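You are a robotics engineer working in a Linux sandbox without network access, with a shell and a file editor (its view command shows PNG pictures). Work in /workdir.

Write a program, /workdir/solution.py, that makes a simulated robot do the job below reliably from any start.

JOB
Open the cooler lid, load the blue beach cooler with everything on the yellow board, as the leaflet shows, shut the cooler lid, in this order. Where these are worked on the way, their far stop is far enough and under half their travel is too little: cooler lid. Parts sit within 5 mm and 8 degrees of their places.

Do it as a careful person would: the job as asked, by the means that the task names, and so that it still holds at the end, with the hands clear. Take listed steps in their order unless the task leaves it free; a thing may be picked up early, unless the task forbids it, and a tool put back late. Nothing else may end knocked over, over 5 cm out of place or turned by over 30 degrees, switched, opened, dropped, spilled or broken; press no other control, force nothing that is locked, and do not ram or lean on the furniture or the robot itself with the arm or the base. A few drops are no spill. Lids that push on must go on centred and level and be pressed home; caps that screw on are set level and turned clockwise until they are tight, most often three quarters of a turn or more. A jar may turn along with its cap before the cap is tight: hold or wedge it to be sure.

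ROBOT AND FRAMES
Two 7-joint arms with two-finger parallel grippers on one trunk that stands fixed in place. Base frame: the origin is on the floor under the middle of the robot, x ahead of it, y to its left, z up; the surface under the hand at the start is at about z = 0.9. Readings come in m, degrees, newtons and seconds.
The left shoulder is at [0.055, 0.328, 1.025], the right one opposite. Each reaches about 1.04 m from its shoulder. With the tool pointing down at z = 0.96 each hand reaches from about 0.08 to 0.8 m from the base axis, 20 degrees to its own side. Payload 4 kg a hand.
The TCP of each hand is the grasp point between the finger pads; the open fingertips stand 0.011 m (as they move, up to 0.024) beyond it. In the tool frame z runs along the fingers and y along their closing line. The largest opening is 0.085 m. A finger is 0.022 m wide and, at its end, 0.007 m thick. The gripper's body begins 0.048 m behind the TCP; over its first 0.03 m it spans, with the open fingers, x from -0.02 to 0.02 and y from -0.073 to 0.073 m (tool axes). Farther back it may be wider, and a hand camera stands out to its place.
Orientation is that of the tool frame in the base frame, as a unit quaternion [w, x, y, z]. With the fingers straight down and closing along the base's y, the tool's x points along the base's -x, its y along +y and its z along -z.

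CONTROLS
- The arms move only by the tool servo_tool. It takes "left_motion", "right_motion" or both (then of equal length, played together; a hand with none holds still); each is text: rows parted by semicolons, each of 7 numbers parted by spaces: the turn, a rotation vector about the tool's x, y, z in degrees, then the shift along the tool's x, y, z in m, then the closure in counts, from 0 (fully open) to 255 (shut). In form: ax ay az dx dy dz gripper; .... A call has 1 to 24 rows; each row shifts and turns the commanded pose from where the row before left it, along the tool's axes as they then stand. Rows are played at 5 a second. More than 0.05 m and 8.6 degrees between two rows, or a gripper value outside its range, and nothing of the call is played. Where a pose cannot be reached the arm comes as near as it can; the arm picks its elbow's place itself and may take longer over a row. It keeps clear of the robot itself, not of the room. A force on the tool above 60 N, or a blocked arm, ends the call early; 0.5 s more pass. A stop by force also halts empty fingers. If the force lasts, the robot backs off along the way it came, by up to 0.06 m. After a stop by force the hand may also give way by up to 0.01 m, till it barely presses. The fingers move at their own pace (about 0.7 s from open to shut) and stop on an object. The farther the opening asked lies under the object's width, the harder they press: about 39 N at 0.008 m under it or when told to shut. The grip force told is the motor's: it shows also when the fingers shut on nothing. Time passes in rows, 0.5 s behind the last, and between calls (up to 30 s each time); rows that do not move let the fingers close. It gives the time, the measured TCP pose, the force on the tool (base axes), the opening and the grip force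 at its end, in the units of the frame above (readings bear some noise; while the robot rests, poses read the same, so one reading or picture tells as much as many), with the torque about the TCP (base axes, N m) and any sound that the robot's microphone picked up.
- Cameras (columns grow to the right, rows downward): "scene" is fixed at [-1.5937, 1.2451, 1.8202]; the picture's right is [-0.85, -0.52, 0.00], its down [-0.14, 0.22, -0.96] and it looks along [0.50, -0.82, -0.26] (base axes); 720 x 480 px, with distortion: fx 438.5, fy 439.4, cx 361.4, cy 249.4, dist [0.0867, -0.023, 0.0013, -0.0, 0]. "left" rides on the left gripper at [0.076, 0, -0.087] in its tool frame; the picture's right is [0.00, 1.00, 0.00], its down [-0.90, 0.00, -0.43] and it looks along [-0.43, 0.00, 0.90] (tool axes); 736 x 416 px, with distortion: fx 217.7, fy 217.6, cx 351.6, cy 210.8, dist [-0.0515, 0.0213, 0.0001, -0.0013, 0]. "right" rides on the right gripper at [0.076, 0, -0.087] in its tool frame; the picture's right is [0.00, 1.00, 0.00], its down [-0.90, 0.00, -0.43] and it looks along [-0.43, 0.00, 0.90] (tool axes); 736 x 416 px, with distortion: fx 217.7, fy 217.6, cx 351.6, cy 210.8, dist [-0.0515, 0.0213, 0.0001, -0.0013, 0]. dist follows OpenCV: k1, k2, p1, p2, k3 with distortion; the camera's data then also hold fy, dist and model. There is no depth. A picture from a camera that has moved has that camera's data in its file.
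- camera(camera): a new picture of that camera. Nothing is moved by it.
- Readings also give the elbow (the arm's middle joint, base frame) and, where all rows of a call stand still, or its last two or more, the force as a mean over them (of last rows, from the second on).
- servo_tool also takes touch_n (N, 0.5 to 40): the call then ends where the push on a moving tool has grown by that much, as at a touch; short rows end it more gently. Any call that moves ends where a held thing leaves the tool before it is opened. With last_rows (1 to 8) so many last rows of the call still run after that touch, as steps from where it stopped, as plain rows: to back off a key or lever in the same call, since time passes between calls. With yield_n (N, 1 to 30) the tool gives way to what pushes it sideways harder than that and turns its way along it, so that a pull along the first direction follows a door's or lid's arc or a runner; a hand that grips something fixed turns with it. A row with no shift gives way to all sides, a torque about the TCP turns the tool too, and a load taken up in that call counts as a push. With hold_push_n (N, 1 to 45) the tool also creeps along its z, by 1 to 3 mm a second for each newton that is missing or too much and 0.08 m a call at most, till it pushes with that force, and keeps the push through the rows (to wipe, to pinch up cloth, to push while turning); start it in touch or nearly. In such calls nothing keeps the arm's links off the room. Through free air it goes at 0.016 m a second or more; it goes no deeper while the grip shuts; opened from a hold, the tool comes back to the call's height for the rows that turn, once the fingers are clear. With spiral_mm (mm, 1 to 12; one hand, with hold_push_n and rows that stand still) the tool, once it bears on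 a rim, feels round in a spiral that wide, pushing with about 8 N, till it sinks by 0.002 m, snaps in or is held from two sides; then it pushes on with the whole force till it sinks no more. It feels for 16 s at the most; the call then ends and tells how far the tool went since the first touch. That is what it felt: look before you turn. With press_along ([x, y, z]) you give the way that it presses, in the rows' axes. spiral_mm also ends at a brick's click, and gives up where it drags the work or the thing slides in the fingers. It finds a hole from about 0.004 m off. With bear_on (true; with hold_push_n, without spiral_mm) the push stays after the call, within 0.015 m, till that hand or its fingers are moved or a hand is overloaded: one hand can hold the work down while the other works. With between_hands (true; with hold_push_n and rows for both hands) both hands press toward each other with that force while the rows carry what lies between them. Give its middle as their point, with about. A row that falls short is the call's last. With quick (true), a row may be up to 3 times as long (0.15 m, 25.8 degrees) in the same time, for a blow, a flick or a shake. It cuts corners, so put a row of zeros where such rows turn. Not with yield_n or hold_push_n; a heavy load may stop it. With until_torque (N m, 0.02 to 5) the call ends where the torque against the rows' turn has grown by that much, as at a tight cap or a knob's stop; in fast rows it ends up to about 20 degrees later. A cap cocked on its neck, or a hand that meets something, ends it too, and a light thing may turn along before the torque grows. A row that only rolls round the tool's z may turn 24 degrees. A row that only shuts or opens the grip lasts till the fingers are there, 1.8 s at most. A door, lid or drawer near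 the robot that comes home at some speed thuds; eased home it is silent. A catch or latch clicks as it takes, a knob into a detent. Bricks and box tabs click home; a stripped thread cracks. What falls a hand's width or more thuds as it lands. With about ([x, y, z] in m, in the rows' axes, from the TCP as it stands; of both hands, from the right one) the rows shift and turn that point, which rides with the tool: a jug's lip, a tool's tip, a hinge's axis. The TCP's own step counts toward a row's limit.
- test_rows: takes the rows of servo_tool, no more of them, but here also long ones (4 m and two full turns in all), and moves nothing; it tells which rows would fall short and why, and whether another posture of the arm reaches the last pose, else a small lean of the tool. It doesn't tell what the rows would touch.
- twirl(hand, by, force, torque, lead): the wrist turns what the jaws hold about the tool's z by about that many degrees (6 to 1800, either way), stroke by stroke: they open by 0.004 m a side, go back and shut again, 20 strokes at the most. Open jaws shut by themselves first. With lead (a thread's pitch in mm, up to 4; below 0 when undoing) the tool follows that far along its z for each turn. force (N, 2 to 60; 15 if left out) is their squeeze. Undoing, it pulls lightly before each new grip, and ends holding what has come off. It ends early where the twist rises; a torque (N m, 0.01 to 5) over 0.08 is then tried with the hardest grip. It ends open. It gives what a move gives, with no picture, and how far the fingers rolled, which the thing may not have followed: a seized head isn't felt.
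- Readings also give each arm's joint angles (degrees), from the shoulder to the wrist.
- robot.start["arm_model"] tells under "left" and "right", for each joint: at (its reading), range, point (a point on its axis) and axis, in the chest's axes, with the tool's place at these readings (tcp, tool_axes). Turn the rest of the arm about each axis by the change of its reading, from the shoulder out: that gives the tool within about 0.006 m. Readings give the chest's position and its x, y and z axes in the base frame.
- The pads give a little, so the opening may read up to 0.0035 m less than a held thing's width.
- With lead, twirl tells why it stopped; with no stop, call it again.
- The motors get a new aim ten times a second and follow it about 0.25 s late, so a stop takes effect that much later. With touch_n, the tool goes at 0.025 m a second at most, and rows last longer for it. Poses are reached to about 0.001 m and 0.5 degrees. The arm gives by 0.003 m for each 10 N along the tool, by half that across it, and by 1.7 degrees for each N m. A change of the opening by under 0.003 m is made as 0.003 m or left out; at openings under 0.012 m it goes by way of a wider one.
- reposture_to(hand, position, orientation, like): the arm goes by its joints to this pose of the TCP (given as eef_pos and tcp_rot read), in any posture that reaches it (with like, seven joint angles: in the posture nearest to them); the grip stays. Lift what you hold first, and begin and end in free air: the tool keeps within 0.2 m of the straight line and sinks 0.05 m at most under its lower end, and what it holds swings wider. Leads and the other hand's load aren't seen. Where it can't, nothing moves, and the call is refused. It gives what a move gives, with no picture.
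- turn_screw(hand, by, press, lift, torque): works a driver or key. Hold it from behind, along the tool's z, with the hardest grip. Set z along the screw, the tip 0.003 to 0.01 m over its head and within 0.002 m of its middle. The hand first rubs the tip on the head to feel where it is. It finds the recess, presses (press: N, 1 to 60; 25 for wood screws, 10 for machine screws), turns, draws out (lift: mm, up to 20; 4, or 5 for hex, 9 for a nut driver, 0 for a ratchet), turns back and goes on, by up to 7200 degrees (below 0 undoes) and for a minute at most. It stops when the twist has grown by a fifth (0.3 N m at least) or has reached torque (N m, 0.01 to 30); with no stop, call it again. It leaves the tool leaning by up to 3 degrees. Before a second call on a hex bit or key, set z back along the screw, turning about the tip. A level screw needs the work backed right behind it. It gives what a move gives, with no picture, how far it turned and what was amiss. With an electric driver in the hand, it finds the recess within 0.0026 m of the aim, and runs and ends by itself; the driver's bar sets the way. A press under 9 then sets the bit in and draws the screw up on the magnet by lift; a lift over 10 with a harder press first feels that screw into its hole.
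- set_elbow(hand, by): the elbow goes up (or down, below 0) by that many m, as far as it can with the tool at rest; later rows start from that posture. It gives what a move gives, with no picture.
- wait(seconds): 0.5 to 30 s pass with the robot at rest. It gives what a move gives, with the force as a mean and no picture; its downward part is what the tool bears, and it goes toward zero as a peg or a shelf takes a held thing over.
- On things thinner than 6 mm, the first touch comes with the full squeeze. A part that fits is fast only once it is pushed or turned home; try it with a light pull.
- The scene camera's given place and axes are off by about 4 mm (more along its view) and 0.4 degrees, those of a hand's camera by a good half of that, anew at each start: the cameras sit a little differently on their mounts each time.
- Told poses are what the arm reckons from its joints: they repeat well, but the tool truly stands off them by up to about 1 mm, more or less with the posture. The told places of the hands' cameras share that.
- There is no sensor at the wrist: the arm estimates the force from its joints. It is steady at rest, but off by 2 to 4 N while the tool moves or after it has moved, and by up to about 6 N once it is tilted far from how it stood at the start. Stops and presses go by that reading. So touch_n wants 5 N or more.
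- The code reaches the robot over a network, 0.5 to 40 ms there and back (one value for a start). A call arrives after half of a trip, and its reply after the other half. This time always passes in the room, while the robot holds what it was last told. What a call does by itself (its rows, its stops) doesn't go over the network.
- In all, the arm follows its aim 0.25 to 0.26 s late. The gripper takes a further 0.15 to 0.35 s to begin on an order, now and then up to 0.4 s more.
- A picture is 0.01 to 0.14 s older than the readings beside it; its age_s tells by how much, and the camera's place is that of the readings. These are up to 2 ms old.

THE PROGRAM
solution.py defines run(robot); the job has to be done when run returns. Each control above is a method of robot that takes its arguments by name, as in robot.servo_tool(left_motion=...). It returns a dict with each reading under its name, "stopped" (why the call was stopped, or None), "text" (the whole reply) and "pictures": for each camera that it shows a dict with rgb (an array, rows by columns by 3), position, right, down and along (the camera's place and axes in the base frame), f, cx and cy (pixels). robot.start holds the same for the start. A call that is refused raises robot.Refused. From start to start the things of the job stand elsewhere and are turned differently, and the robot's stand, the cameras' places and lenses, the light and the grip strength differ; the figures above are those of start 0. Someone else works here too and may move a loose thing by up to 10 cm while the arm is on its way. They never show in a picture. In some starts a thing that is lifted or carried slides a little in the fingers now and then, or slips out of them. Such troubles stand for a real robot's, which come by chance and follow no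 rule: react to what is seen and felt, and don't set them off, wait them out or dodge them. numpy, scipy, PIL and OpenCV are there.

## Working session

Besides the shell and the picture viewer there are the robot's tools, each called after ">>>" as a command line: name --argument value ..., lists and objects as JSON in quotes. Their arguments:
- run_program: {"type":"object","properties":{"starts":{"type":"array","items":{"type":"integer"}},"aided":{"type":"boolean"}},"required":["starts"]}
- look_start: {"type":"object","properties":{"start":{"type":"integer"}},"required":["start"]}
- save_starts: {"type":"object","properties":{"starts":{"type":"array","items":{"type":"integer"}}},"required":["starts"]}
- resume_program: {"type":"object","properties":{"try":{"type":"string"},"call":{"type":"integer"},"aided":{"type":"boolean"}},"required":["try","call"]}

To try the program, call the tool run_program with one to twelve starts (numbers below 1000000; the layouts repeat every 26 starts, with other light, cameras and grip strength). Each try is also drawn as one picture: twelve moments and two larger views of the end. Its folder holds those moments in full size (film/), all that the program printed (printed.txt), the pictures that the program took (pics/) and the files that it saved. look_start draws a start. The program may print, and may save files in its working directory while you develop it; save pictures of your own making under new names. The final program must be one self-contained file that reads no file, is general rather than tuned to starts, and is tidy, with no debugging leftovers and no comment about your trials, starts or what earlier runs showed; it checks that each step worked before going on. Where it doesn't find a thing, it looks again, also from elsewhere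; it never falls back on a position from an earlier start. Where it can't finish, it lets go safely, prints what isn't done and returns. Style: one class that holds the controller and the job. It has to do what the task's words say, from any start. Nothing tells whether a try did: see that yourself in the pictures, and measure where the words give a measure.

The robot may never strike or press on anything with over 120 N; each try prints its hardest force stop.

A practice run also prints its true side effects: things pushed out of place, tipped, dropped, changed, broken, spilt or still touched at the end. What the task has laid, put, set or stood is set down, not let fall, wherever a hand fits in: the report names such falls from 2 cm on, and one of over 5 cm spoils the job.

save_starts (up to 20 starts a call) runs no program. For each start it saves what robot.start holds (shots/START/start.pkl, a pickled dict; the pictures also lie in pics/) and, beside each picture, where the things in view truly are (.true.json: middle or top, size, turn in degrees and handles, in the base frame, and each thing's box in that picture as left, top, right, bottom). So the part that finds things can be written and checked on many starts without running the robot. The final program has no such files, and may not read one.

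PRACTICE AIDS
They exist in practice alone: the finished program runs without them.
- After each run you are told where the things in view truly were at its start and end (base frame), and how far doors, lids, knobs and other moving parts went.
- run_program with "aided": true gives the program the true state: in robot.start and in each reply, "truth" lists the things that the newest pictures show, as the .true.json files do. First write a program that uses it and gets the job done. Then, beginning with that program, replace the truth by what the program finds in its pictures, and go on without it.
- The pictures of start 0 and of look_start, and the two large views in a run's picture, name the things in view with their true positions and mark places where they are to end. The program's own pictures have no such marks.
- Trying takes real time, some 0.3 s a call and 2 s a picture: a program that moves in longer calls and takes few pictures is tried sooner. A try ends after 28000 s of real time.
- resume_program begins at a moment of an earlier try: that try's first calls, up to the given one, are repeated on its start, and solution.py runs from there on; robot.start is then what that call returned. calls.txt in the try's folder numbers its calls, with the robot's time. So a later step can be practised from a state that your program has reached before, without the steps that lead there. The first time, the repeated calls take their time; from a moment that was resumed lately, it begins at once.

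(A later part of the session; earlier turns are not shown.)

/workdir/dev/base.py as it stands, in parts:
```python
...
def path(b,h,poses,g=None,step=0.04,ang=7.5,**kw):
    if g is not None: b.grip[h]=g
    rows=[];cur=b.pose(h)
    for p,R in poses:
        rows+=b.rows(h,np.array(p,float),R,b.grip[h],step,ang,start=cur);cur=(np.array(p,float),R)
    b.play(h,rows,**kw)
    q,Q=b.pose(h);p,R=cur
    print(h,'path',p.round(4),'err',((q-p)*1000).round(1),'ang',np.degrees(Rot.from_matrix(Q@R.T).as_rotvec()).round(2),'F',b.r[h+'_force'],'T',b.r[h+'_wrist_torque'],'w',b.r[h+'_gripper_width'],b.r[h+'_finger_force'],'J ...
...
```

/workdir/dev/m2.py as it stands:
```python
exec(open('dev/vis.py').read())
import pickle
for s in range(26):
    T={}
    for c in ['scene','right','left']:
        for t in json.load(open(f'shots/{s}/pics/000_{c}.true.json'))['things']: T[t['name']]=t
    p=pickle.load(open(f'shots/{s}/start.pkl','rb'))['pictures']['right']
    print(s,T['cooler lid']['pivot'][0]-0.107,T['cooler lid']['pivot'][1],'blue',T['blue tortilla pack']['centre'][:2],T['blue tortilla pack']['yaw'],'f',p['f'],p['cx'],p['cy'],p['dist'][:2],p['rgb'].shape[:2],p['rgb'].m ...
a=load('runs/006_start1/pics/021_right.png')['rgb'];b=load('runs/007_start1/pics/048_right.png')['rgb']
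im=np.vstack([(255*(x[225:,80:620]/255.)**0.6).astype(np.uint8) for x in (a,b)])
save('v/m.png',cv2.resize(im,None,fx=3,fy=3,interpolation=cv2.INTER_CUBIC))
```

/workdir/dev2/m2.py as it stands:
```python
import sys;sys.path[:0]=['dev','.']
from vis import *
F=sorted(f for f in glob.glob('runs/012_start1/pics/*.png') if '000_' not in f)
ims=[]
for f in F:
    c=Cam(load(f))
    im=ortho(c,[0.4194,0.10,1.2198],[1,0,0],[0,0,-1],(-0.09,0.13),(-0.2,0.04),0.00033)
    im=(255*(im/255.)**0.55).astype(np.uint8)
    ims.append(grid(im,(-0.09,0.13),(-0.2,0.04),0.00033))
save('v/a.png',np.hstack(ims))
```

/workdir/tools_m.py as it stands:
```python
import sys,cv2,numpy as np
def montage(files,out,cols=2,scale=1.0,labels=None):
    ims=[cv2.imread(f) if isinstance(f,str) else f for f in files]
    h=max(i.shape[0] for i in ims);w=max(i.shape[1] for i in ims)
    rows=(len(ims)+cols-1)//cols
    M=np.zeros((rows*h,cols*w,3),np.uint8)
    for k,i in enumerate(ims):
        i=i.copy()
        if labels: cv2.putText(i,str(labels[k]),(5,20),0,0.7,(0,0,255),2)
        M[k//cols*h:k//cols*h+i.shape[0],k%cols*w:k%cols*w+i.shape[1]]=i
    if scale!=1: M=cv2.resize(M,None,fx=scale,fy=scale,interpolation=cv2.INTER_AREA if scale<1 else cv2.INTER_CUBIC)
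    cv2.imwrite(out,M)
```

>>> run_program --starts '[136,137,138,139,140,141,142,143,144,145,146,147]'

```text
start 136: the program ran to its end; ended at 569 s after 322 calls; force stops 0; side effects: none; picture: runs/059_start136/film.png
truly, at the start (base frame, m): cooler lid middle [0.603, -0.205, 1.078], turned to -0.0 degrees (shut 0.0, open 108.0); cooler insert middle [0.324, -0.159, 0.973], turned 92.0 degrees; warming stone middle [0.34, 0.04, 0.965], turned -90.0 degrees; warming stone middle [0.34, -0.32, 0.965], turned -90.0 degrees; yellow tortilla pack middle [0.34, -0.395, 0.965], turned -90.0 degrees; blue tortilla pack middle [0.34, 0.195, 0.965], turned -90.0 degrees; red tortilla pack middle [0.34, -0.475, 0.965], turned -90.0 degrees; green tortilla pack middle [0.34, 0.115, 0.965], turned -90.0 degrees; dial thermometer middle [0.247, -0.479, 0.928], turned -22.0 degrees; table marker middle [0.4, 0.283, 0.918], turned 87.0 degrees; cooler handle middle [0.507, -0.205, 1.0], turned to 112.0 degrees (shut 112.0, open 0.0); dial middle [0.54, 0.34, 0.948], turned to 0.0 degrees (shut 0.0, open 355.0); kitchen timer middle [0.54, 0.34, 0.917], turned -100.0 degrees; yellow parts board middle [0.34, -0.14, 0.922], turned -90.0 degrees; beach cooler middle [0.605, -0.205, 0.982], turned -90.0 degrees; press lever middle [0.659, -0.459, 0.939], turned to 183.0 degrees (shut 0.0, open 183.0)
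truly, at the end (base frame, m): cooler lid middle [0.601, -0.207, 1.078], turned to -0.0 degrees (shut 0.0, open 108.0); table marker middle [0.553, -0.208, 1.009], turned 89.0 degrees; cooler leaflet middle [0.336, -0.83, 1.033], turned -91.0 degrees
truly, parts that move: cooler lid turns from 0 (shut) to 108 (open) degrees: -0 at the start, -0 to 108 on the way, -0 at the end; cooler handle turns from 112 (shut) to 0 (open) degrees: 112 at the start, 112 to 112 on the way, 112 at the end; dial turns from 0 (shut) to 355 (open) degrees: 0 at the start, 0 to 0 on the way, 0 at the end; press lever turns from 0 (shut) to 183 (open) degrees: 183 at the start, 183 to 183 on the way, 183 at the end; middle drawer slides from 0 (shut) to 380 (open) mm: 0 at the start, 0 to 0 on the way, 0 at the end; right drawer slides from 0 (shut) to 380 (open) mm: 0 at the start, 0 to 0 on the way, 0 at the end; left drawer slides from 0 (shut) to 380 (open) mm: 0 at the start, 0 to 0 on the way, 0 at the end; kitchen scale tare button slides from 0 (shut) to 2 (open) mm: -0 at the start, -0 to -0 on the way, -0 at the end
The cooler is loaded and shut.

start 137: the program ran to its end; ended at 573 s after 309 calls; force stops 0; side effects: none; picture: runs/059_start137/film.png
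truly, at the start (base frame, m): cooler lid middle [0.603, -0.055, 1.078], turned to -0.0 degrees (shut 0.0, open 108.0); cooler insert middle [0.336, -0.012, 0.973], turned -169.0 degrees; warming stone middle [0.332, 0.183, 0.965], turned -90.0 degrees; warming stone middle [0.335, -0.177, 0.965], turned -90.0 degrees; yellow tortilla pack middle [0.335, -0.252, 0.965], turned -90.0 degrees; blue tortilla pack middle [0.331, 0.338, 0.965], turned -90.0 degrees; red tortilla pack middle [0.336, -0.332, 0.965], turned -90.0 degrees; green tortilla pack middle [0.332, 0.258, 0.965], turned -90.0 degrees; dial thermometer middle [0.263, -0.43, 0.928], turned -153.0 degrees; table marker middle [0.234, 0.331, 0.923], turned -58.0 degrees; dial middle [0.54, 0.49, 0.948], turned to 0.0 degrees (shut 0.0, open 355.0); tortilla middle [0.565, 0.25, 0.906], its own corners [[0.618, 0.205, 0.906], [0.61, 0.303, 0.906], [0.511, 0.295, 0.906], [0.52, 0.196, 0.906]], 100% lying open; white plate middle [0.565, 0.25, 0.91], turned -90.0 degrees; kitchen timer middle [0.54, 0.49, 0.917], turned -100.0 degrees; cooler handle middle [0.507, -0.055, 1.0], turned to 112.0 degrees (shut 112.0, open 0.0); press lever middle [0.659, -0.309, 0.939], turned to 183.0 degrees (shut 0.0, open 183.0)
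truly, at the end (base frame, m): cooler lid middle [0.599, -0.056, 1.078], turned to -0.0 degrees (shut 0.0, open 108.0); table marker middle [0.555, -0.054, 1.009], turned 91.0 degrees; cooler leaflet middle [0.325, -0.69, 1.033], turned -90.0 degrees; dial middle [0.54, 0.49, 0.948], turned to 0.0 degrees (shut 0.0, open 355.0)
truly, parts that move: cooler lid turns from 0 (shut) to 108 (open) degrees: -0 at the start, -0 to 108 on the way, -0 at the end; dial turns from 0 (shut) to 355 (open) degrees: 0 at the start, 0 to 0 on the way, 0 at the end; cooler handle turns from 112 (shut) to 0 (open) degrees: 112 at the start, 112 to 112 on the way, 112 at the end; press lever turns from 0 (shut) to 183 (open) degrees: 183 at the start, 183 to 183 on the way, 183 at the end; middle drawer slides from 0 (shut) to 380 (open) mm: 0 at the start, 0 to 0 on the way, 0 at the end; left drawer slides from 0 (shut) to 380 (open) mm: 0 at the start, 0 to 0 on the way, 0 at the end; right drawer slides from 0 (shut) to 380 (open) mm: 0 at the start, 0 to 0 on the way, 0 at the end
The cooler is loaded and shut.

start 138: the program ran to its end; ended at 534 s after 299 calls; force stops 0; side effects: none; picture: runs/059_start138/film.png
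truly, at the start (base frame, m): cooler lid middle [0.653, -0.205, 1.078], turned to -0.0 degrees (shut 0.0, open 108.0); cooler insert middle [0.383, -0.144, 0.973], turned -89.0 degrees; warming stone middle [0.379, 0.036, 0.965], turned -89.0 degrees; warming stone middle [0.387, -0.324, 0.965], turned -89.0 degrees; yellow tortilla pack middle [0.389, -0.399, 0.965], turned -89.0 degrees; blue tortilla pack middle [0.376, 0.19, 0.965], turned -89.0 degrees; red tortilla pack middle [0.391, -0.479, 0.965], turned -89.0 degrees; green tortilla pack middle [0.378, 0.11, 0.965], turned -89.0 degrees; dial thermometer middle [0.38, -0.581, 0.928], turned -60.0 degrees; table marker middle [0.463, 0.293, 0.918], turned 14.0 degrees; cooler handle middle [0.557, -0.205, 1.0], turned to 112.0 degrees (shut 112.0, open 0.0); dial middle [0.59, 0.34, 0.948], turned to 0.0 degrees (shut 0.0, open 355.0); yellow parts board middle [0.383, -0.144, 0.922], turned -89.0 degrees; kitchen timer middle [0.59, 0.34, 0.917], turned -100.0 degrees; beach cooler middle [0.655, -0.205, 0.982], turned -90.0 degrees; middle drawer middle [0.419, -0.318, 0.754], slid to 0.0 (shut 0.0, open 0.38)
truly, at the end (base frame, m): cooler lid middle [0.651, -0.205, 1.078], turned to -0.0 degrees (shut 0.0, open 108.0); table marker middle [0.606, -0.207, 1.009], turned 92.0 degrees
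truly, parts that move: cooler lid turns from 0 (shut) to 108 (open) degrees: -0 at the start, -0 to 108 on the way, -0 at the end; cooler handle turns from 112 (shut) to 0 (open) degrees: 112 at the start, 112 to 112 on the way, 112 at the end; dial turns from 0 (shut) to 355 (open) degrees: 0 at the start, 0 to 0 on the way, 0 at the end; middle drawer slides from 0 (shut) to 380 (open) mm: 0 at the start, 0 to 0 on the way, 0 at the end; press lever turns from 0 (shut) to 183 (open) degrees: 183 at the start, 183 to 183 on the way, 183 at the end; left drawer slides from 0 (shut) to 380 (open) mm: 0 at the start, 0 to 0 on the way, 0 at the end; kitchen scale tare button slides from 0 (shut) to 2 (open) mm: -0 at the start, -0 to -0 on the way, -0 at the end; right drawer slides from 0 (shut) to 380 (open) mm: 0 at the start, 0 to 0 on the way, 0 at the end
The cooler is loaded and shut.

start 139: the program ran to its end; ended at 608 s after 359 calls; force stops 0; side effects: none; picture: runs/059_start139/film.png
truly, at the start (base frame, m): cooler lid middle [0.703, -0.255, 1.078], turned to -0.0 degrees (shut 0.0, open 108.0); cooler insert middle [0.416, -0.183, 0.973], turned 95.0 degrees; warming stone middle [0.436, 0.012, 0.965], turned -90.0 degrees; warming stone middle [0.433, -0.348, 0.965], turned -90.0 degrees; yellow tortilla pack middle [0.433, -0.423, 0.965], turned -90.0 degrees; blue tortilla pack middle [0.437, 0.167, 0.965], turned -90.0 degrees; red tortilla pack middle [0.432, -0.503, 0.965], turned -90.0 degrees; green tortilla pack middle [0.436, 0.087, 0.965], turned -90.0 degrees; table marker middle [0.355, 0.265, 0.918], turned -75.0 degrees; cooler handle middle [0.607, -0.255, 1.0], turned to 112.0 degrees (shut 112.0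, open 0.0); yellow parts board middle [0.434, -0.168, 0.922], turned -90.0 degrees; dial middle [0.64, 0.29, 0.948], turned to 0.0 degrees (shut 0.0, open 355.0); kitchen timer middle [0.64, 0.29, 0.917], turned -100.0 degrees; beach cooler middle [0.705, -0.255, 0.982], turned -90.0 degrees; middle drawer middle [0.469, -0.368, 0.754], slid to 0.0 (shut 0.0, open 0.38)
truly, at the end (base frame, m): cooler lid middle [0.703, -0.258, 1.078], turned to -0.0 degrees (shut 0.0, open 108.0); table marker middle [0.655, -0.261, 1.009], turned 92.0 degrees
truly, parts that move: cooler lid turns from 0 (shut) to 108 (open) degrees: -0 at the start, -0 to 108 on the way, -0 at the end; cooler handle turns from 112 (shut) to 0 (open) degrees: 112 at the start, 112 to 112 on the way, 112 at the end; dial turns from 0 (shut) to 355 (open) degrees: 0 at the start, 0 to 0 on the way, 0 at the end; middle drawer slides from 0 (shut) to 380 (open) mm: 0 at the start, 0 to 0 on the way, 0 at the end; press lever turns from 0 (shut) to 183 (open) degrees: 183 at the start, 183 to 183 on the way, 183 at the end; left drawer slides from 0 (shut) to 380 (open) mm: 0 at the start, 0 to 0 on the way, 0 at the end; kitchen scale tare button slides from 0 (shut) to 2 (open) mm: -0 at the start, -0 to -0 on the way, -0 at the end; right drawer slides from 0 (shut) to 380 (open) mm: 0 at the start, 0 to 0 on the way, 0 at the end
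insert: the part slipped out of the fingers
marker: the marker is no longer where it was
The cooler is loaded and shut.

start 140: the program ran to its end; ended at 563 s after 312 calls; force stops 0; side effects: none; picture: runs/059_start140/film.png
truly, at the start (base frame, m): cooler lid middle [0.603, -0.205, 1.078], turned to -0.0 degrees (shut 0.0, open 108.0); cooler insert middle [0.341, -0.147, 0.973], turned -90.0 degrees; warming stone middle [0.342, 0.033, 0.965], turned -90.0 degrees; warming stone middle [0.339, -0.327, 0.965], turned -90.0 degrees; yellow tortilla pack middle [0.339, -0.402, 0.965], turned -90.0 degrees; blue tortilla pack middle [0.343, 0.188, 0.965], turned -90.0 degrees; red tortilla pack middle [0.338, -0.482, 0.965], turned -90.0 degrees; green tortilla pack middle [0.343, 0.108, 0.965], turned -90.0 degrees; dial thermometer middle [0.387, -0.559, 0.928], turned -62.0 degrees; table marker middle [0.42, 0.225, 0.918], turned -163.0 degrees; cooler handle middle [0.507, -0.205, 1.0], turned to 112.0 degrees (shut 112.0, open 0.0); dial middle [0.54, 0.34, 0.948], turned to 0.0 degrees (shut 0.0, open 355.0); kitchen timer middle [0.54, 0.34, 0.917], turned -100.0 degrees; yellow parts board middle [0.341, -0.147, 0.922], turned -90.0 degrees; beach cooler middle [0.605, -0.205, 0.982], turned -90.0 degrees; press lever middle [0.659, -0.459, 0.939], turned to 183.0 degrees (shut 0.0, open 183.0)
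truly, at the end (base frame, m): cooler lid middle [0.602, -0.208, 1.078], turned to -0.0 degrees (shut 0.0, open 108.0); table marker middle [0.555, -0.21, 1.009], turned 90.0 degrees
truly, parts that move: cooler lid turns from 0 (shut) to 108 (open) degrees: -0 at the start, -0 to 108 on the way, -0 at the end; cooler handle turns from 112 (shut) to 0 (open) degrees: 112 at the start, 112 to 112 on the way, 112 at the end; dial turns from 0 (shut) to 355 (open) degrees: 0 at the start, 0 to 0 on the way, 0 at the end; press lever turns from 0 (shut) to 183 (open) degrees: 183 at the start, 183 to 183 on the way, 183 at the end; middle drawer slides from 0 (shut) to 380 (open) mm: 0 at the start, 0 to 0 on the way, 0 at the end; left drawer slides from 0 (shut) to 380 (open) mm: 0 at the start, 0 to 0 on the way, 0 at the end; kitchen scale tare button slides from 0 (shut) to 2 (open) mm: -0 at the start, -0 to -0 on the way, -0 at the end; right drawer slides from 0 (shut) to 380 (open) mm: 0 at the start, 0 to 0 on the way, 0 at the end
marker: the fingers did not close on the part
The cooler is loaded and shut.

start 141: the program ran to its end; ended at 560 s after 306 calls; force stops 0; side effects: none; picture: runs/059_start141/film.png
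truly, at the start (base frame, m): cooler lid middle [0.603, -0.105, 1.078], turned to -0.0 degrees (shut 0.0, open 108.0); cooler insert middle [0.332, -0.055, 0.973], turned -90.0 degrees; warming stone middle [0.332, 0.125, 0.965], turned -90.0 degrees; warming stone middle [0.332, -0.235, 0.965], turned -90.0 degrees; yellow tortilla pack middle [0.332, -0.31, 0.965], turned -90.0 degrees; blue tortilla pack middle [0.332, 0.28, 0.965], turned -90.0 degrees; red tortilla pack middle [0.332, -0.39, 0.965], turned -90.0 degrees; green tortilla pack middle [0.332, 0.2, 0.965], turned -90.0 degrees; dial thermometer middle [0.414, -0.483, 0.928], turned 2.0 degrees; table marker middle [0.28, 0.378, 0.918], turned 78.0 degrees; dial middle [0.54, 0.44, 0.948], turned to 0.0 degrees (shut 0.0, open 355.0); kitchen timer middle [0.54, 0.44, 0.917], turned -100.0 degrees; cooler handle middle [0.507, -0.105, 1.0], turned to 112.0 degrees (shut 112.0, open 0.0); tortilla middle [0.565, 0.2, 0.906], its own corners [[0.618, 0.155, 0.906], [0.61, 0.253, 0.906], [0.511, 0.245, 0.906], [0.52, 0.146, 0.906]], 100% lying open; white plate middle [0.565, 0.2, 0.91], turned -90.0 degrees; press lever middle [0.659, -0.359, 0.939], turned to 183.0 degrees (shut 0.0, open 183.0)
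truly, at the end (base frame, m): cooler lid middle [0.601, -0.106, 1.078], turned to -0.0 degrees (shut 0.0, open 108.0); table marker middle [0.553, -0.106, 1.009], turned 90.0 degrees; cooler leaflet middle [0.325, -0.74, 1.033], turned -90.0 degrees; dial middle [0.54, 0.44, 0.948], turned to 0.0 degrees (shut 0.0, open 355.0)
truly, parts that move: cooler lid turns from 0 (shut) to 108 (open) degrees: -0 at the start, -0 to 108 on the way, -0 at the end; dial turns from 0 (shut) to 355 (open) degrees: 0 at the start, 0 to 0 on the way, 0 at the end; cooler handle turns from 112 (shut) to 0 (open) degrees: 112 at the start, 112 to 112 on the way, 112 at the end; press lever turns from 0 (shut) to 183 (open) degrees: 183 at the start, 183 to 183 on the way, 183 at the end; middle drawer slides from 0 (shut) to 380 (open) mm: 0 at the start, 0 to 0 on the way, 0 at the end; left drawer slides from 0 (shut) to 380 (open) mm: 0 at the start, 0 to 0 on the way, 0 at the end; right drawer slides from 0 (shut) to 380 (open) mm: 0 at the start, 0 to 0 on the way, 0 at the end
The cooler is loaded and shut.

start 142: the program ran to its end; ended at 612 s after 334 calls; force stops 0; side effects: none; picture: runs/059_start142/film.png
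truly, at the start (base frame, m): cooler lid middle [0.653, -0.155, 1.078], turned to -0.0 degrees (shut 0.0, open 108.0); cooler insert middle [0.38, -0.1, 0.973], turned -83.0 degrees; warming stone middle [0.388, 0.105, 0.965], turned -89.0 degrees; warming stone middle [0.391, -0.255, 0.965], turned -89.0 degrees; yellow tortilla pack middle [0.392, -0.33, 0.965], turned -89.0 degrees; blue tortilla pack middle [0.386, 0.26, 0.965], turned -89.0 degrees; red tortilla pack middle [0.392, -0.41, 0.965], turned -89.0 degrees; green tortilla pack middle [0.387, 0.18, 0.965], turned -89.0 degrees; dial thermometer middle [0.48, -0.403, 0.928], turned -5.0 degrees; table marker middle [0.47, 0.192, 0.918], turned 6.0 degrees; dial middle [0.59, 0.39, 0.948], turned to 0.0 degrees (shut 0.0, open 355.0); cooler handle middle [0.557, -0.155, 1.0], turned to 112.0 degrees (shut 112.0, open 0.0); kitchen timer middle [0.59, 0.39, 0.917], turned -100.0 degrees; yellow parts board middle [0.389, -0.075, 0.922], turned -89.0 degrees; beach cooler middle [0.655, -0.155, 0.982], turned -90.0 degrees; tortilla middle [0.615, 0.15, 0.906], its own corners [[0.668, 0.105, 0.906], [0.66, 0.203, 0.906], [0.561, 0.195, 0.906], [0.57, 0.096, 0.906]], 100% lying open
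truly, at the end (base frame, m): cooler lid middle [0.653, -0.155, 1.078], turned to -0.0 degrees (shut 0.0, open 108.0); table marker middle [0.605, -0.156, 1.009], turned 90.0 degrees; cooler leaflet middle [0.375, -0.79, 1.033], turned -90.0 degrees
truly, parts that move: cooler lid turns from 0 (shut) to 108 (open) degrees: -0 at the start, -0 to 108 on the way, -0 at the end; dial turns from 0 (shut) to 355 (open) degrees: 0 at the start, 0 to 0 on the way, 0 at the end; cooler handle turns from 112 (shut) to 0 (open) degrees: 112 at the start, 112 to 112 on the way, 112 at the end; middle drawer slides from 0 (shut) to 380 (open) mm: 0 at the start, 0 to 0 on the way, 0 at the end; press lever turns from 0 (shut) to 183 (open) degrees: 183 at the start, 183 to 183 on the way, 183 at the end; left drawer slides from 0 (shut) to 380 (open) mm: 0 at the start, 0 to 0 on the way, 0 at the end
thermometer: the fingers did not close on the part
marker: the part slipped out of the fingers
The cooler is loaded and shut.

start 143: the program ran to its end; ended at 606 s after 328 calls; force stops 0; side effects: none; picture: runs/059_start143/film.png
truly, at the start (base frame, m): cooler lid middle [0.603, -0.105, 1.078], turned to -0.0 degrees (shut 0.0, open 108.0); cooler insert middle [0.324, -0.047, 0.973], turned -90.0 degrees; warming stone middle [0.325, 0.133, 0.965], turned -90.0 degrees; warming stone middle [0.323, -0.227, 0.965], turned -90.0 degrees; yellow tortilla pack middle [0.323, -0.302, 0.965], turned -90.0 degrees; blue tortilla pack middle [0.326, 0.288, 0.965], turned -90.0 degrees; red tortilla pack middle [0.323, -0.382, 0.965], turned -90.0 degrees; green tortilla pack middle [0.325, 0.208, 0.965], turned -90.0 degrees; dial thermometer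 middle [0.37, -0.46, 0.928], turned 62.0 degrees; table marker middle [0.413, 0.363, 0.918], turned -124.0 degrees; dial middle [0.54, 0.44, 0.948], turned to 0.0 degrees (shut 0.0, open 355.0); kitchen timer middle [0.54, 0.44, 0.917], turned -100.0 degrees; cooler handle middle [0.507, -0.105, 1.0], turned to 112.0 degrees (shut 112.0, open 0.0); tortilla middle [0.565, 0.2, 0.906], its own corners [[0.618, 0.155, 0.906], [0.61, 0.253, 0.906], [0.511, 0.245, 0.906], [0.52, 0.146, 0.906]], 100% lying open; white plate middle [0.565, 0.2, 0.91], turned -90.0 degrees; press lever middle [0.659, -0.359, 0.939], turned to 183.0 degrees (shut 0.0, open 183.0)
truly, at the end (base frame, m): cooler lid middle [0.601, -0.106, 1.078], turned to -0.0 degrees (shut 0.0, open 108.0); table marker middle [0.556, -0.106, 1.009], turned 86.0 degrees; cooler leaflet middle [0.325, -0.74, 1.033], turned -90.0 degrees; dial middle [0.54, 0.44, 0.948], turned to 0.0 degrees (shut 0.0, open 355.0)
truly, parts that move: cooler lid turns from 0 (shut) to 108 (open) degrees: -0 at the start, -0 to 108 on the way, -0 at the end; dial turns from 0 (shut) to 355 (open) degrees: 0 at the start, 0 to 0 on the way, 0 at the end; cooler handle turns from 112 (shut) to 0 (open) degrees: 112 at the start, 112 to 112 on the way, 112 at the end; press lever turns from 0 (shut) to 183 (open) degrees: 183 at the start, 183 to 183 on the way, 183 at the end; middle drawer slides from 0 (shut) to 380 (open) mm: 0 at the start, 0 to 0 on the way, 0 at the end; left drawer slides from 0 (shut) to 380 (open) mm: 0 at the start, 0 to 0 on the way, 0 at the end; right drawer slides from 0 (shut) to 380 (open) mm: 0 at the start, 0 to 0 on the way, 0 at the end; kitchen scale tare button slides from 0 (shut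) to 2 (open) mm: -0 at the start, -0 to -0 on the way, -0 at the end
secure the thermometer: the thermometer lay where the right hand could not get at it
The cooler is loaded and shut.

start 144: the program ran to its end; ended at 892 s after 467 calls; force stops 0; side effects: none; picture: runs/059_start144/film.png
truly, at the start (base frame, m): cooler lid middle [0.603, -0.205, 1.078], turned to -0.0 degrees (shut 0.0, open 108.0); cooler insert middle [0.333, -0.151, 0.973], turned -89.0 degrees; warming stone middle [0.332, 0.029, 0.965], turned -89.0 degrees; warming stone middle [0.335, -0.331, 0.965], turned -89.0 degrees; yellow tortilla pack middle [0.336, -0.406, 0.965], turned -89.0 degrees; blue tortilla pack middle [0.33, 0.184, 0.965], turned -89.0 degrees; red tortilla pack middle [0.337, -0.486, 0.965], turned -89.0 degrees; green tortilla pack middle [0.331, 0.104, 0.965], turned -89.0 degrees; dial thermometer middle [0.243, -0.59, 0.916], turned -101.0 degrees; table marker middle [0.417, 0.161, 0.918], turned 7.0 degrees; cooler handle middle [0.507, -0.205, 1.0], turned to 112.0 degrees (shut 112.0, open 0.0); dial middle [0.54, 0.34, 0.948], turned to 0.0 degrees (shut 0.0, open 355.0); kitchen timer middle [0.54, 0.34, 0.917], turned -100.0 degrees; yellow parts board middle [0.333, -0.151, 0.922], turned -89.0 degrees; beach cooler middle [0.605, -0.205, 0.982], turned -90.0 degrees; press lever middle [0.659, -0.459, 0.939], turned to 183.0 degrees (shut 0.0, open 183.0)
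truly, at the end (base frame, m): cooler lid middle [0.601, -0.209, 1.078], turned to -0.0 degrees (shut 0.0, open 108.0); table marker middle [0.552, -0.213, 1.009], turned 92.0 degrees
truly, parts that move: cooler lid turns from 0 (shut) to 108 (open) degrees: -0 at the start, -0 to 108 on the way, -0 at the end; cooler handle turns from 112 (shut) to 0 (open) degrees: 112 at the start, 112 to 112 on the way, 112 at the end; dial turns from 0 (shut) to 355 (open) degrees: 0 at the start, 0 to 0 on the way, 0 at the end; press lever turns from 0 (shut) to 183 (open) degrees: 183 at the start, 183 to 183 on the way, 183 at the end; middle drawer slides from 0 (shut) to 380 (open) mm: 0 at the start, 0 to 0 on the way, 0 at the end; left drawer slides from 0 (shut) to 380 (open) mm: 0 at the start, 0 to 0 on the way, 0 at the end; right drawer slides from 0 (shut) to 380 (open) mm: 0 at the start, 0 to 0 on the way, 0 at the end; kitchen scale tare button slides from 0 (shut) to 2 (open) mm: -0 at the start, -0 to -0 on the way, -0 at the end
thermometer: the thermometer lay where the right hand could not get at it
thermometer: the thermometer lay where the right hand could not get at it
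thermometer: the thermometer is no longer where it was
thermometer: the thermometer is no longer where it was
thermometer: the fingers met something on their way
thermometer: the thermometer is no longer where it was
The cooler is loaded and shut.

start 145: the program ran to its end; ended at 714 s after 378 calls; force stops 0; side effects: none; picture: runs/059_start145/film.png
truly, at the start (base frame, m): cooler lid middle [0.603, -0.205, 1.078], turned to -0.0 degrees (shut 0.0, open 108.0); cooler insert middle [0.343, -0.153, 0.973], turned -90.0 degrees; warming stone middle [0.343, 0.027, 0.965], turned -90.0 degrees; warming stone middle [0.342, -0.333, 0.965], turned -90.0 degrees; yellow tortilla pack middle [0.342, -0.408, 0.965], turned -90.0 degrees; blue tortilla pack middle [0.343, 0.182, 0.965], turned -90.0 degrees; red tortilla pack middle [0.342, -0.488, 0.965], turned -90.0 degrees; green tortilla pack middle [0.343, 0.102, 0.965], turned -90.0 degrees; dial thermometer middle [0.312, -0.532, 0.928], turned 96.0 degrees; table marker middle [0.309, 0.265, 0.918], turned -25.0 degrees; cooler handle middle [0.507, -0.205, 1.0], turned to 112.0 degrees (shut 112.0, open 0.0); dial middle [0.54, 0.34, 0.948], turned to 0.0 degrees (shut 0.0, open 355.0); kitchen timer middle [0.54, 0.34, 0.917], turned -100.0 degrees; yellow parts board middle [0.343, -0.153, 0.922], turned -90.0 degrees; beach cooler middle [0.605, -0.205, 0.982], turned -90.0 degrees; press lever middle [0.659, -0.459, 0.939], turned to 183.0 degrees (shut 0.0, open 183.0)
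truly, at the end (base frame, m): cooler lid middle [0.6, -0.202, 1.078], turned to -0.0 degrees (shut 0.0, open 108.0); table marker middle [0.552, -0.199, 1.009], turned 89.0 degrees
truly, parts that move: cooler lid turns from 0 (shut) to 108 (open) degrees: -0 at the start, -0 to 108 on the way, -0 at the end; cooler handle turns from 112 (shut) to 0 (open) degrees: 112 at the start, 112 to 112 on the way, 112 at the end; dial turns from 0 (shut) to 355 (open) degrees: 0 at the start, 0 to 0 on the way, 0 at the end; press lever turns from 0 (shut) to 183 (open) degrees: 183 at the start, 183 to 183 on the way, 183 at the end; middle drawer slides from 0 (shut) to 380 (open) mm: 0 at the start, 0 to 0 on the way, 0 at the end; left drawer slides from 0 (shut) to 380 (open) mm: 0 at the start, 0 to 0 on the way, 0 at the end; right drawer slides from 0 (shut) to 380 (open) mm: 0 at the start, 0 to 0 on the way, 0 at the end; kitchen scale tare button slides from 0 (shut) to 2 (open) mm: -0 at the start, -0 to -0 on the way, -0 at the end
right stone: the part slipped out of the fingers
right stone: the part slipped out of the fingers
red pack: the part slipped out of the fingers
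The cooler is loaded and shut.

start 146: the program ran to its end; ended at 550 s after 308 calls; force stops 0; side effects: none; picture: runs/059_start146/film.png
truly, at the start (base frame, m): cooler lid middle [0.603, -0.205, 1.078], turned to -0.0 degrees (shut 0.0, open 108.0); cooler insert middle [0.307, -0.138, 0.973], turned 106.0 degrees; warming stone middle [0.328, 0.027, 0.965], turned -90.0 degrees; warming stone middle [0.33, -0.333, 0.965], turned -90.0 degrees; yellow tortilla pack middle [0.33, -0.408, 0.965], turned -90.0 degrees; blue tortilla pack middle [0.327, 0.182, 0.965], turned -90.0 degrees; red tortilla pack middle [0.331, -0.488, 0.965], turned -90.0 degrees; green tortilla pack middle [0.328, 0.102, 0.965], turned -90.0 degrees; dial thermometer middle [0.425, -0.4, 0.928], turned -30.0 degrees; table marker middle [0.242, 0.108, 0.918], turned 153.0 degrees; cooler handle middle [0.507, -0.205, 1.0], turned to 112.0 degrees (shut 112.0, open 0.0); dial middle [0.54, 0.34, 0.948], turned to 0.0 degrees (shut 0.0, open 355.0); kitchen timer middle [0.54, 0.34, 0.917], turned -100.0 degrees; yellow parts board middle [0.329, -0.153, 0.922], turned -90.0 degrees; beach cooler middle [0.605, -0.205, 0.982], turned -90.0 degrees; press lever middle [0.659, -0.459, 0.939], turned to 183.0 degrees (shut 0.0, open 183.0)
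truly, at the end (base frame, m): cooler lid middle [0.605, -0.211, 1.078], turned to -0.0 degrees (shut 0.0, open 108.0); table marker middle [0.558, -0.214, 1.009], turned 92.0 degrees
truly, parts that move: cooler lid turns from 0 (shut) to 108 (open) degrees: -0 at the start, -0 to 108 on the way, -0 at the end; cooler handle turns from 112 (shut) to 0 (open) degrees: 112 at the start, 112 to 112 on the way, 112 at the end; dial turns from 0 (shut) to 355 (open) degrees: 0 at the start, 0 to 0 on the way, 0 at the end; press lever turns from 0 (shut) to 183 (open) degrees: 183 at the start, 183 to 183 on the way, 183 at the end; middle drawer slides from 0 (shut) to 380 (open) mm: 0 at the start, 0 to 0 on the way, 0 at the end; left drawer slides from 0 (shut) to 380 (open) mm: 0 at the start, 0 to 0 on the way, 0 at the end
secure the thermometer: the thermometer is no longer where it was
The cooler is loaded and shut.

start 147: the program ran to its end; ended at 600 s after 306 calls; force stops 0; side effects: none; picture: runs/059_start147/film.png
truly, at the start (base frame, m): cooler lid middle [0.603, -0.105, 1.078], turned to -0.0 degrees (shut 0.0, open 108.0); cooler insert middle [0.328, -0.04, 0.973], turned -89.0 degrees; warming stone middle [0.325, 0.14, 0.965], turned -89.0 degrees; warming stone middle [0.33, -0.22, 0.965], turned -89.0 degrees; yellow tortilla pack middle [0.332, -0.295, 0.965], turned -89.0 degrees; blue tortilla pack middle [0.323, 0.295, 0.965], turned -89.0 degrees; red tortilla pack middle [0.333, -0.375, 0.965], turned -89.0 degrees; green tortilla pack middle [0.324, 0.215, 0.965], turned -89.0 degrees; dial thermometer middle [0.241, -0.195, 0.928], turned 106.0 degrees; table marker middle [0.417, 0.218, 0.918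], turned -176.0 degrees; dial middle [0.54, 0.44, 0.948], turned to 0.0 degrees (shut 0.0, open 355.0); kitchen timer middle [0.54, 0.44, 0.917], turned -100.0 degrees; cooler handle middle [0.507, -0.105, 1.0], turned to 112.0 degrees (shut 112.0, open 0.0); tortilla middle [0.565, 0.2, 0.906], its own corners [[0.618, 0.155, 0.906], [0.61, 0.253, 0.906], [0.511, 0.245, 0.906], [0.52, 0.146, 0.906]], 100% lying open; white plate middle [0.565, 0.2, 0.91], turned -90.0 degrees; press lever middle [0.659, -0.359, 0.939], turned to 183.0 degrees (shut 0.0, open 183.0)
truly, at the end (base frame, m): cooler lid middle [0.601, -0.107, 1.078], turned to -0.0 degrees (shut 0.0, open 108.0); table marker middle [0.556, -0.109, 1.009], turned 90.0 degrees; cooler leaflet middle [0.325, -0.74, 1.033], turned -90.0 degrees; dial middle [0.54, 0.44, 0.948], turned to 0.0 degrees (shut 0.0, open 355.0)
truly, parts that move: cooler lid turns from 0 (shut) to 108 (open) degrees: -0 at the start, -0 to 108 on the way, -0 at the end; dial turns from 0 (shut) to 355 (open) degrees: 0 at the start, 0 to 0 on the way, 0 at the end; cooler handle turns from 112 (shut) to 0 (open) degrees: 112 at the start, 112 to 112 on the way, 112 at the end; press lever turns from 0 (shut) to 183 (open) degrees: 183 at the start, 183 to 183 on the way, 183 at the end; middle drawer slides from 0 (shut) to 380 (open) mm: 0 at the start, 0 to 0 on the way, 0 at the end; left drawer slides from 0 (shut) to 380 (open) mm: 0 at the start, 0 to 0 on the way, 0 at the end
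thermometer: the thermometer is no longer where it was
The cooler is loaded and shut.
```

```bash
cd /workdir && cat dev3/fin.py && python3 dev3/fin.py 059
```

```text
# usage: fin.py RUNNO : crop of the last look into the open cooler, for every start
import sys,glob,json,cv2,numpy as np,os
T=[]
for d in sorted(glob.glob(f'/workdir/runs/{sys.argv[1]}_start*'),key=lambda d:int(d.split('start')[1])):
    F=sorted(glob.glob(d+'/pics/*_*.json'),key=lambda f:int(os.path.basename(f).split('_')[0])); F=[f for f in F if 'true' not in f]
    pick=None
    for f in F:
        j=json.load(open(f))
        if 'along' in j and abs(j['along'][2]+1)<0.01 and abs(j['right'][1])>0.97 and j['position'][0]>0.5: pick=f
    im=cv2.imread(pick[:-4]+'png'); j=json.load(open(pick)); cx,cy=int(j['cx']),int(j['cy'])
    im=im[cy-135:cy+65,cx-150:cx+150]; g=np.log(110/255)/np.log(max(np.median(im),5)/255)
    im=cv2.resize((255*(im/255)**min(g,1)).astype(np.uint8),None,fx=1.6,fy=1.6,interpolation=cv2.INTER_CUBIC)
    cv2.putText(im,d.split('start')[1],(4,18),0,0.6,(0,0,255),2); T.append(im)
while len(T)%3: T.append(T[0]*0)
cv2.imwrite('/workdir/v/a.png',np.vstack([np.hstack(T[i:i+3]) for i in range(0,len(T),3)]))
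```

View /workdir/v/a.png

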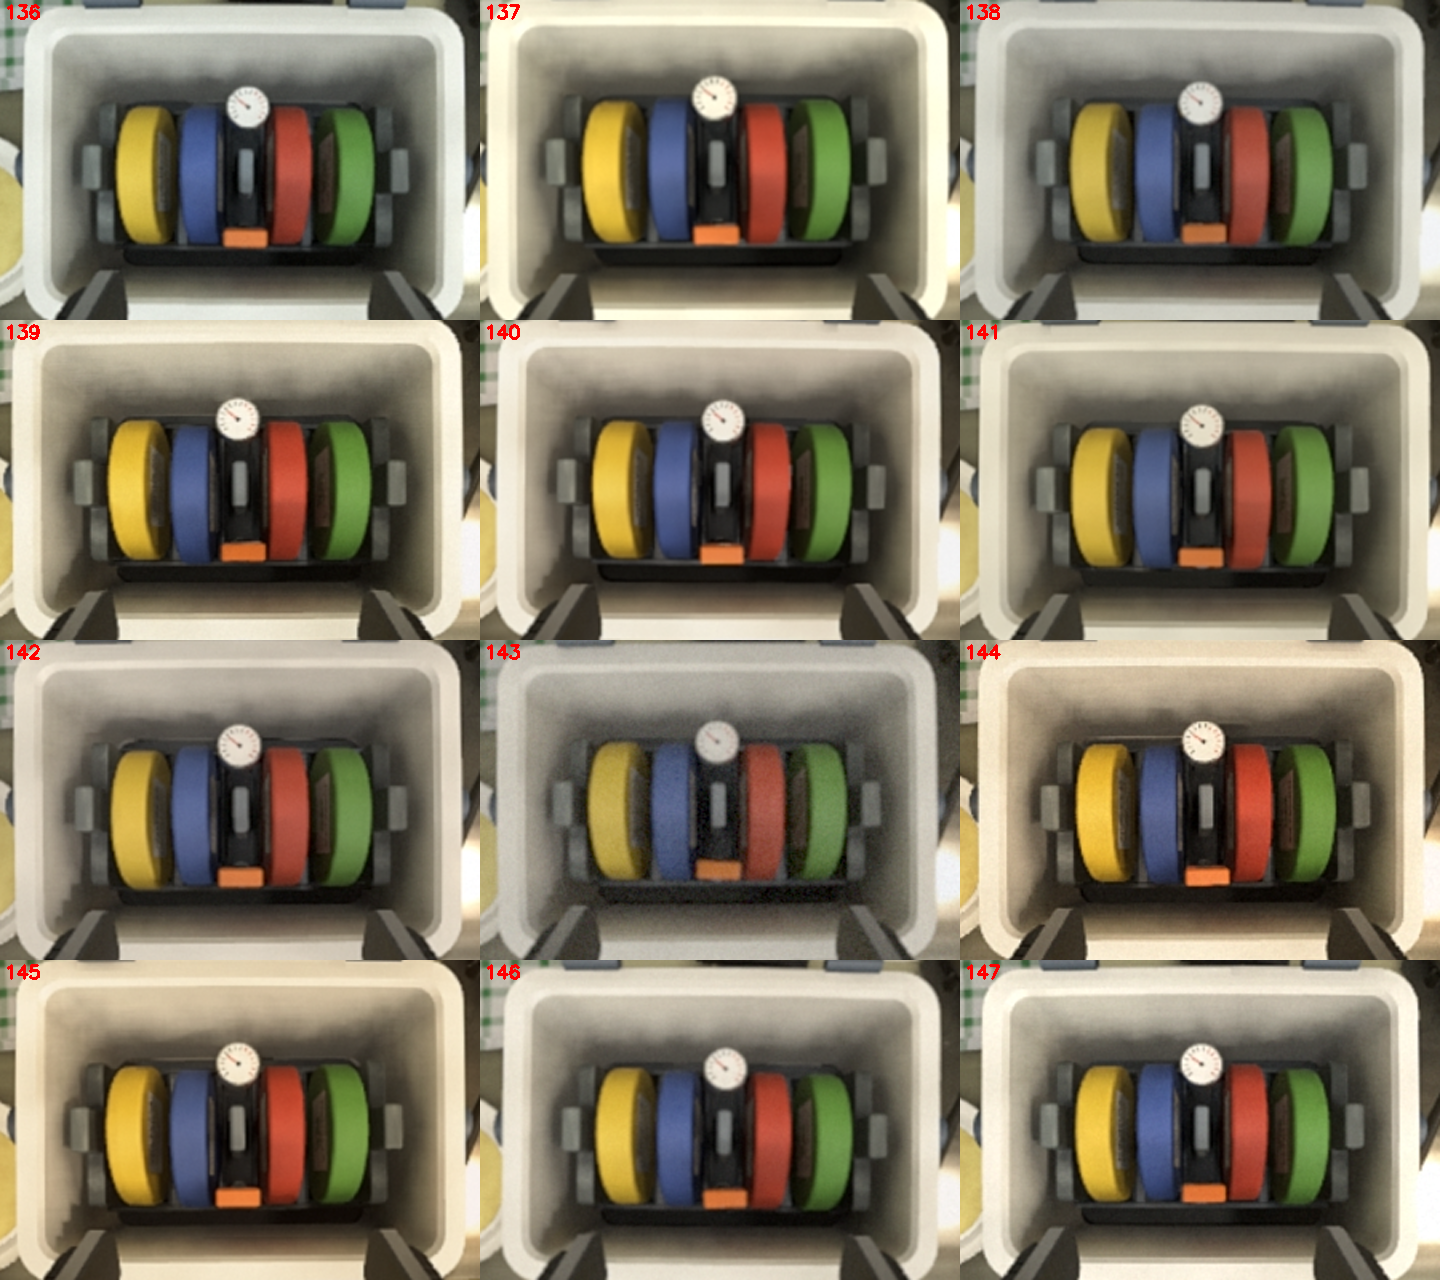

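```bash
cd /workdir && ls runs/059_start144 runs/059_start144/pics | head -30; grep -n camera runs/059_start144/calls.txt | sed -n 36,80p | cut -c1-100; cat dev3/m2.py; grep -h "^thermometer:" runs/0[45]*_start{14,40,66,92,118,144}/printed.txt | sort | uniq -c; ls -d runs/0[45]*_start{14,40,66,92,118,144}
```

```text
runs/059_start144:
calls.txt
film
film.png
pics
printed.txt
solution.py

runs/059_start144/pics:
000_left.json
000_left.png
000_right.json
000_right.png
000_scene.json
000_scene.png
008_right.json
008_right.png
010_right.json
010_right.png
013_right.json
013_right.png
024_right.json
024_right.png
027_right.json
027_right.png
029_right.json
029_right.png
032_right.json
032_right.png
034_right.json
154:154 276.8 s camera
163:163 289.5 s camera
165:165 292.6 s camera
167:167 296.4 s camera
169:169 300.9 s camera
171:171 305.0 s camera
175:175 313.7 s camera
177:177 318.0 s camera
181:181 326.5 s camera
185:185 338.1 s camera
191:191 358.2 s camera
193:193 360.9 s camera
195:195 364.8 s camera
197:197 369.1 s camera
199:199 373.5 s camera
203:203 382.6 s camera
205:205 386.8 s camera
209:209 395.7 s camera
213:213 404.8 s camera
215:215 407.9 s camera
217:217 411.5 s camera
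219:219 416.3 s camera
221:221 420.8 s camera
225:225 430.6 s camera
227:227 434.6 s camera
229:229 439.4 s camera
233:233 446.7 s camera
237:237 455.1 s camera
239:239 459.0 s camera
241:241 463.1 s camera
243:243 467.1 s camera
247:247 476.9 s camera
249:249 481.4 s camera
253:253 492.9 s camera
257:257 499.0 s camera
259:259 501.9 s camera
261:261 505.2 s camera
263:263 509.4 s camera
265:265 513.3 s camera
269:269 523.1 s camera
271:271 526.6 s camera
275:275 535.3 s camera
278:278 540.5 s camera
286:286 554.2 s camera
288:288 557.0 s camera
exec(open('/workdir/dev3/ev.py').read())
F=[];L=[]
for a in sys.argv[1].split(','):
    r,st,i=a.split(':'); s=shots(f'{r}_start{st}')[int(i)]; F.append(s['file']); L.append(f"{a} {s['name']} {s['tag']}")
montage(F,'v/a.png',cols=int(sys.argv[2]) if len(sys.argv)>2 else 2,labels=L,scale=float(sys.argv[3]) if len(sys.argv)>3 else 1)
      1 thermometer: the fingers met something on their way
      3 thermometer: the thermometer is no longer where it was
      4 thermometer: the thermometer lay where the right hand could not get at it
runs/041_start40
runs/043_start92
runs/053_start118
runs/058_start14
runs/059_start144grep: runs/0[45]*_start66/printed.txt: No such file or directory
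ls: cannot access 'runs/0[45]*_start66': No such file or directory
```

```bash
cd /workdir && python3 - <<'E'
import sys; sys.path.insert(0,'/workdir')
from tools_m import montage
import glob,os
F=sorted(glob.glob('runs/059_start144/pics/*.png'))
F=[f for f in F if 190<int(os.path.basename(f)[:3])<400]
print([os.path.basename(f) for f in F])
G=F[:20]
montage(G,'v/a.png',cols=4,labels=[os.path.basename(f) for f in G],scale=0.62)
E
for r in 041_start40 043_start92 053_start118; do echo $r; cat runs/$r/printed.txt; done
```

```text
['193_right.png', '195_right.png', '198_right.png', '200_right.png', '202_right.png', '207_left.png', '209_left.png', '213_right.png', '218_right.png', '225_right.png', '227_right.png', '229_right.png', '231_right.png', '233_right.png', '238_left.png', '240_left.png', '244_right.png', '249_right.png', '251_right.png', '253_right.png', '255_right.png', '257_right.png', '262_left.png', '264_left.png', '266_left.png', '270_left.png', '275_right.png', '277_right.png', '279_right.png', '281_right.png', '286_left.png', '288_left.png', '292_right.png', '296_right.png', '298_right.png', '301_right.png', '303_right.png', '305_right.png', '309_left.png', '311_left.png', '316_right.png', '319_right.png', '327_right.png', '329_right.png', '331_right.png', '334_right.png', '336_right.png', '340_left.png', '342_left.png', '347_right.png', '350_right.png', '354_right.png', '356_right.png', '358_right.png', '360_right.png', '362_right.png', '367_left.png', '369_left.png', '373_right.png', '377_right.png', '380_right.png', '394_right.png', '396_right.png']
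041_start40
thermometer: the thermometer lay where the right hand could not get at it
   at 289 shot 37 load_pin>lay_out
thermometer: the thermometer lay where the right hand could not get at it
   at 318 shot 42 load_pin>lay_out
The cooler is loaded and shut.
615
043_start92
secure the thermometer: the thermometer lay where the right hand could not get at it
   at 64 shot 8 lay_out
marker: the part slipped out of the fingers
   at 444 shot 55 load_pin>lay_out>feel>play>play
The cooler is loaded and shut.
543
053_start118
The cooler is loaded and shut.
```

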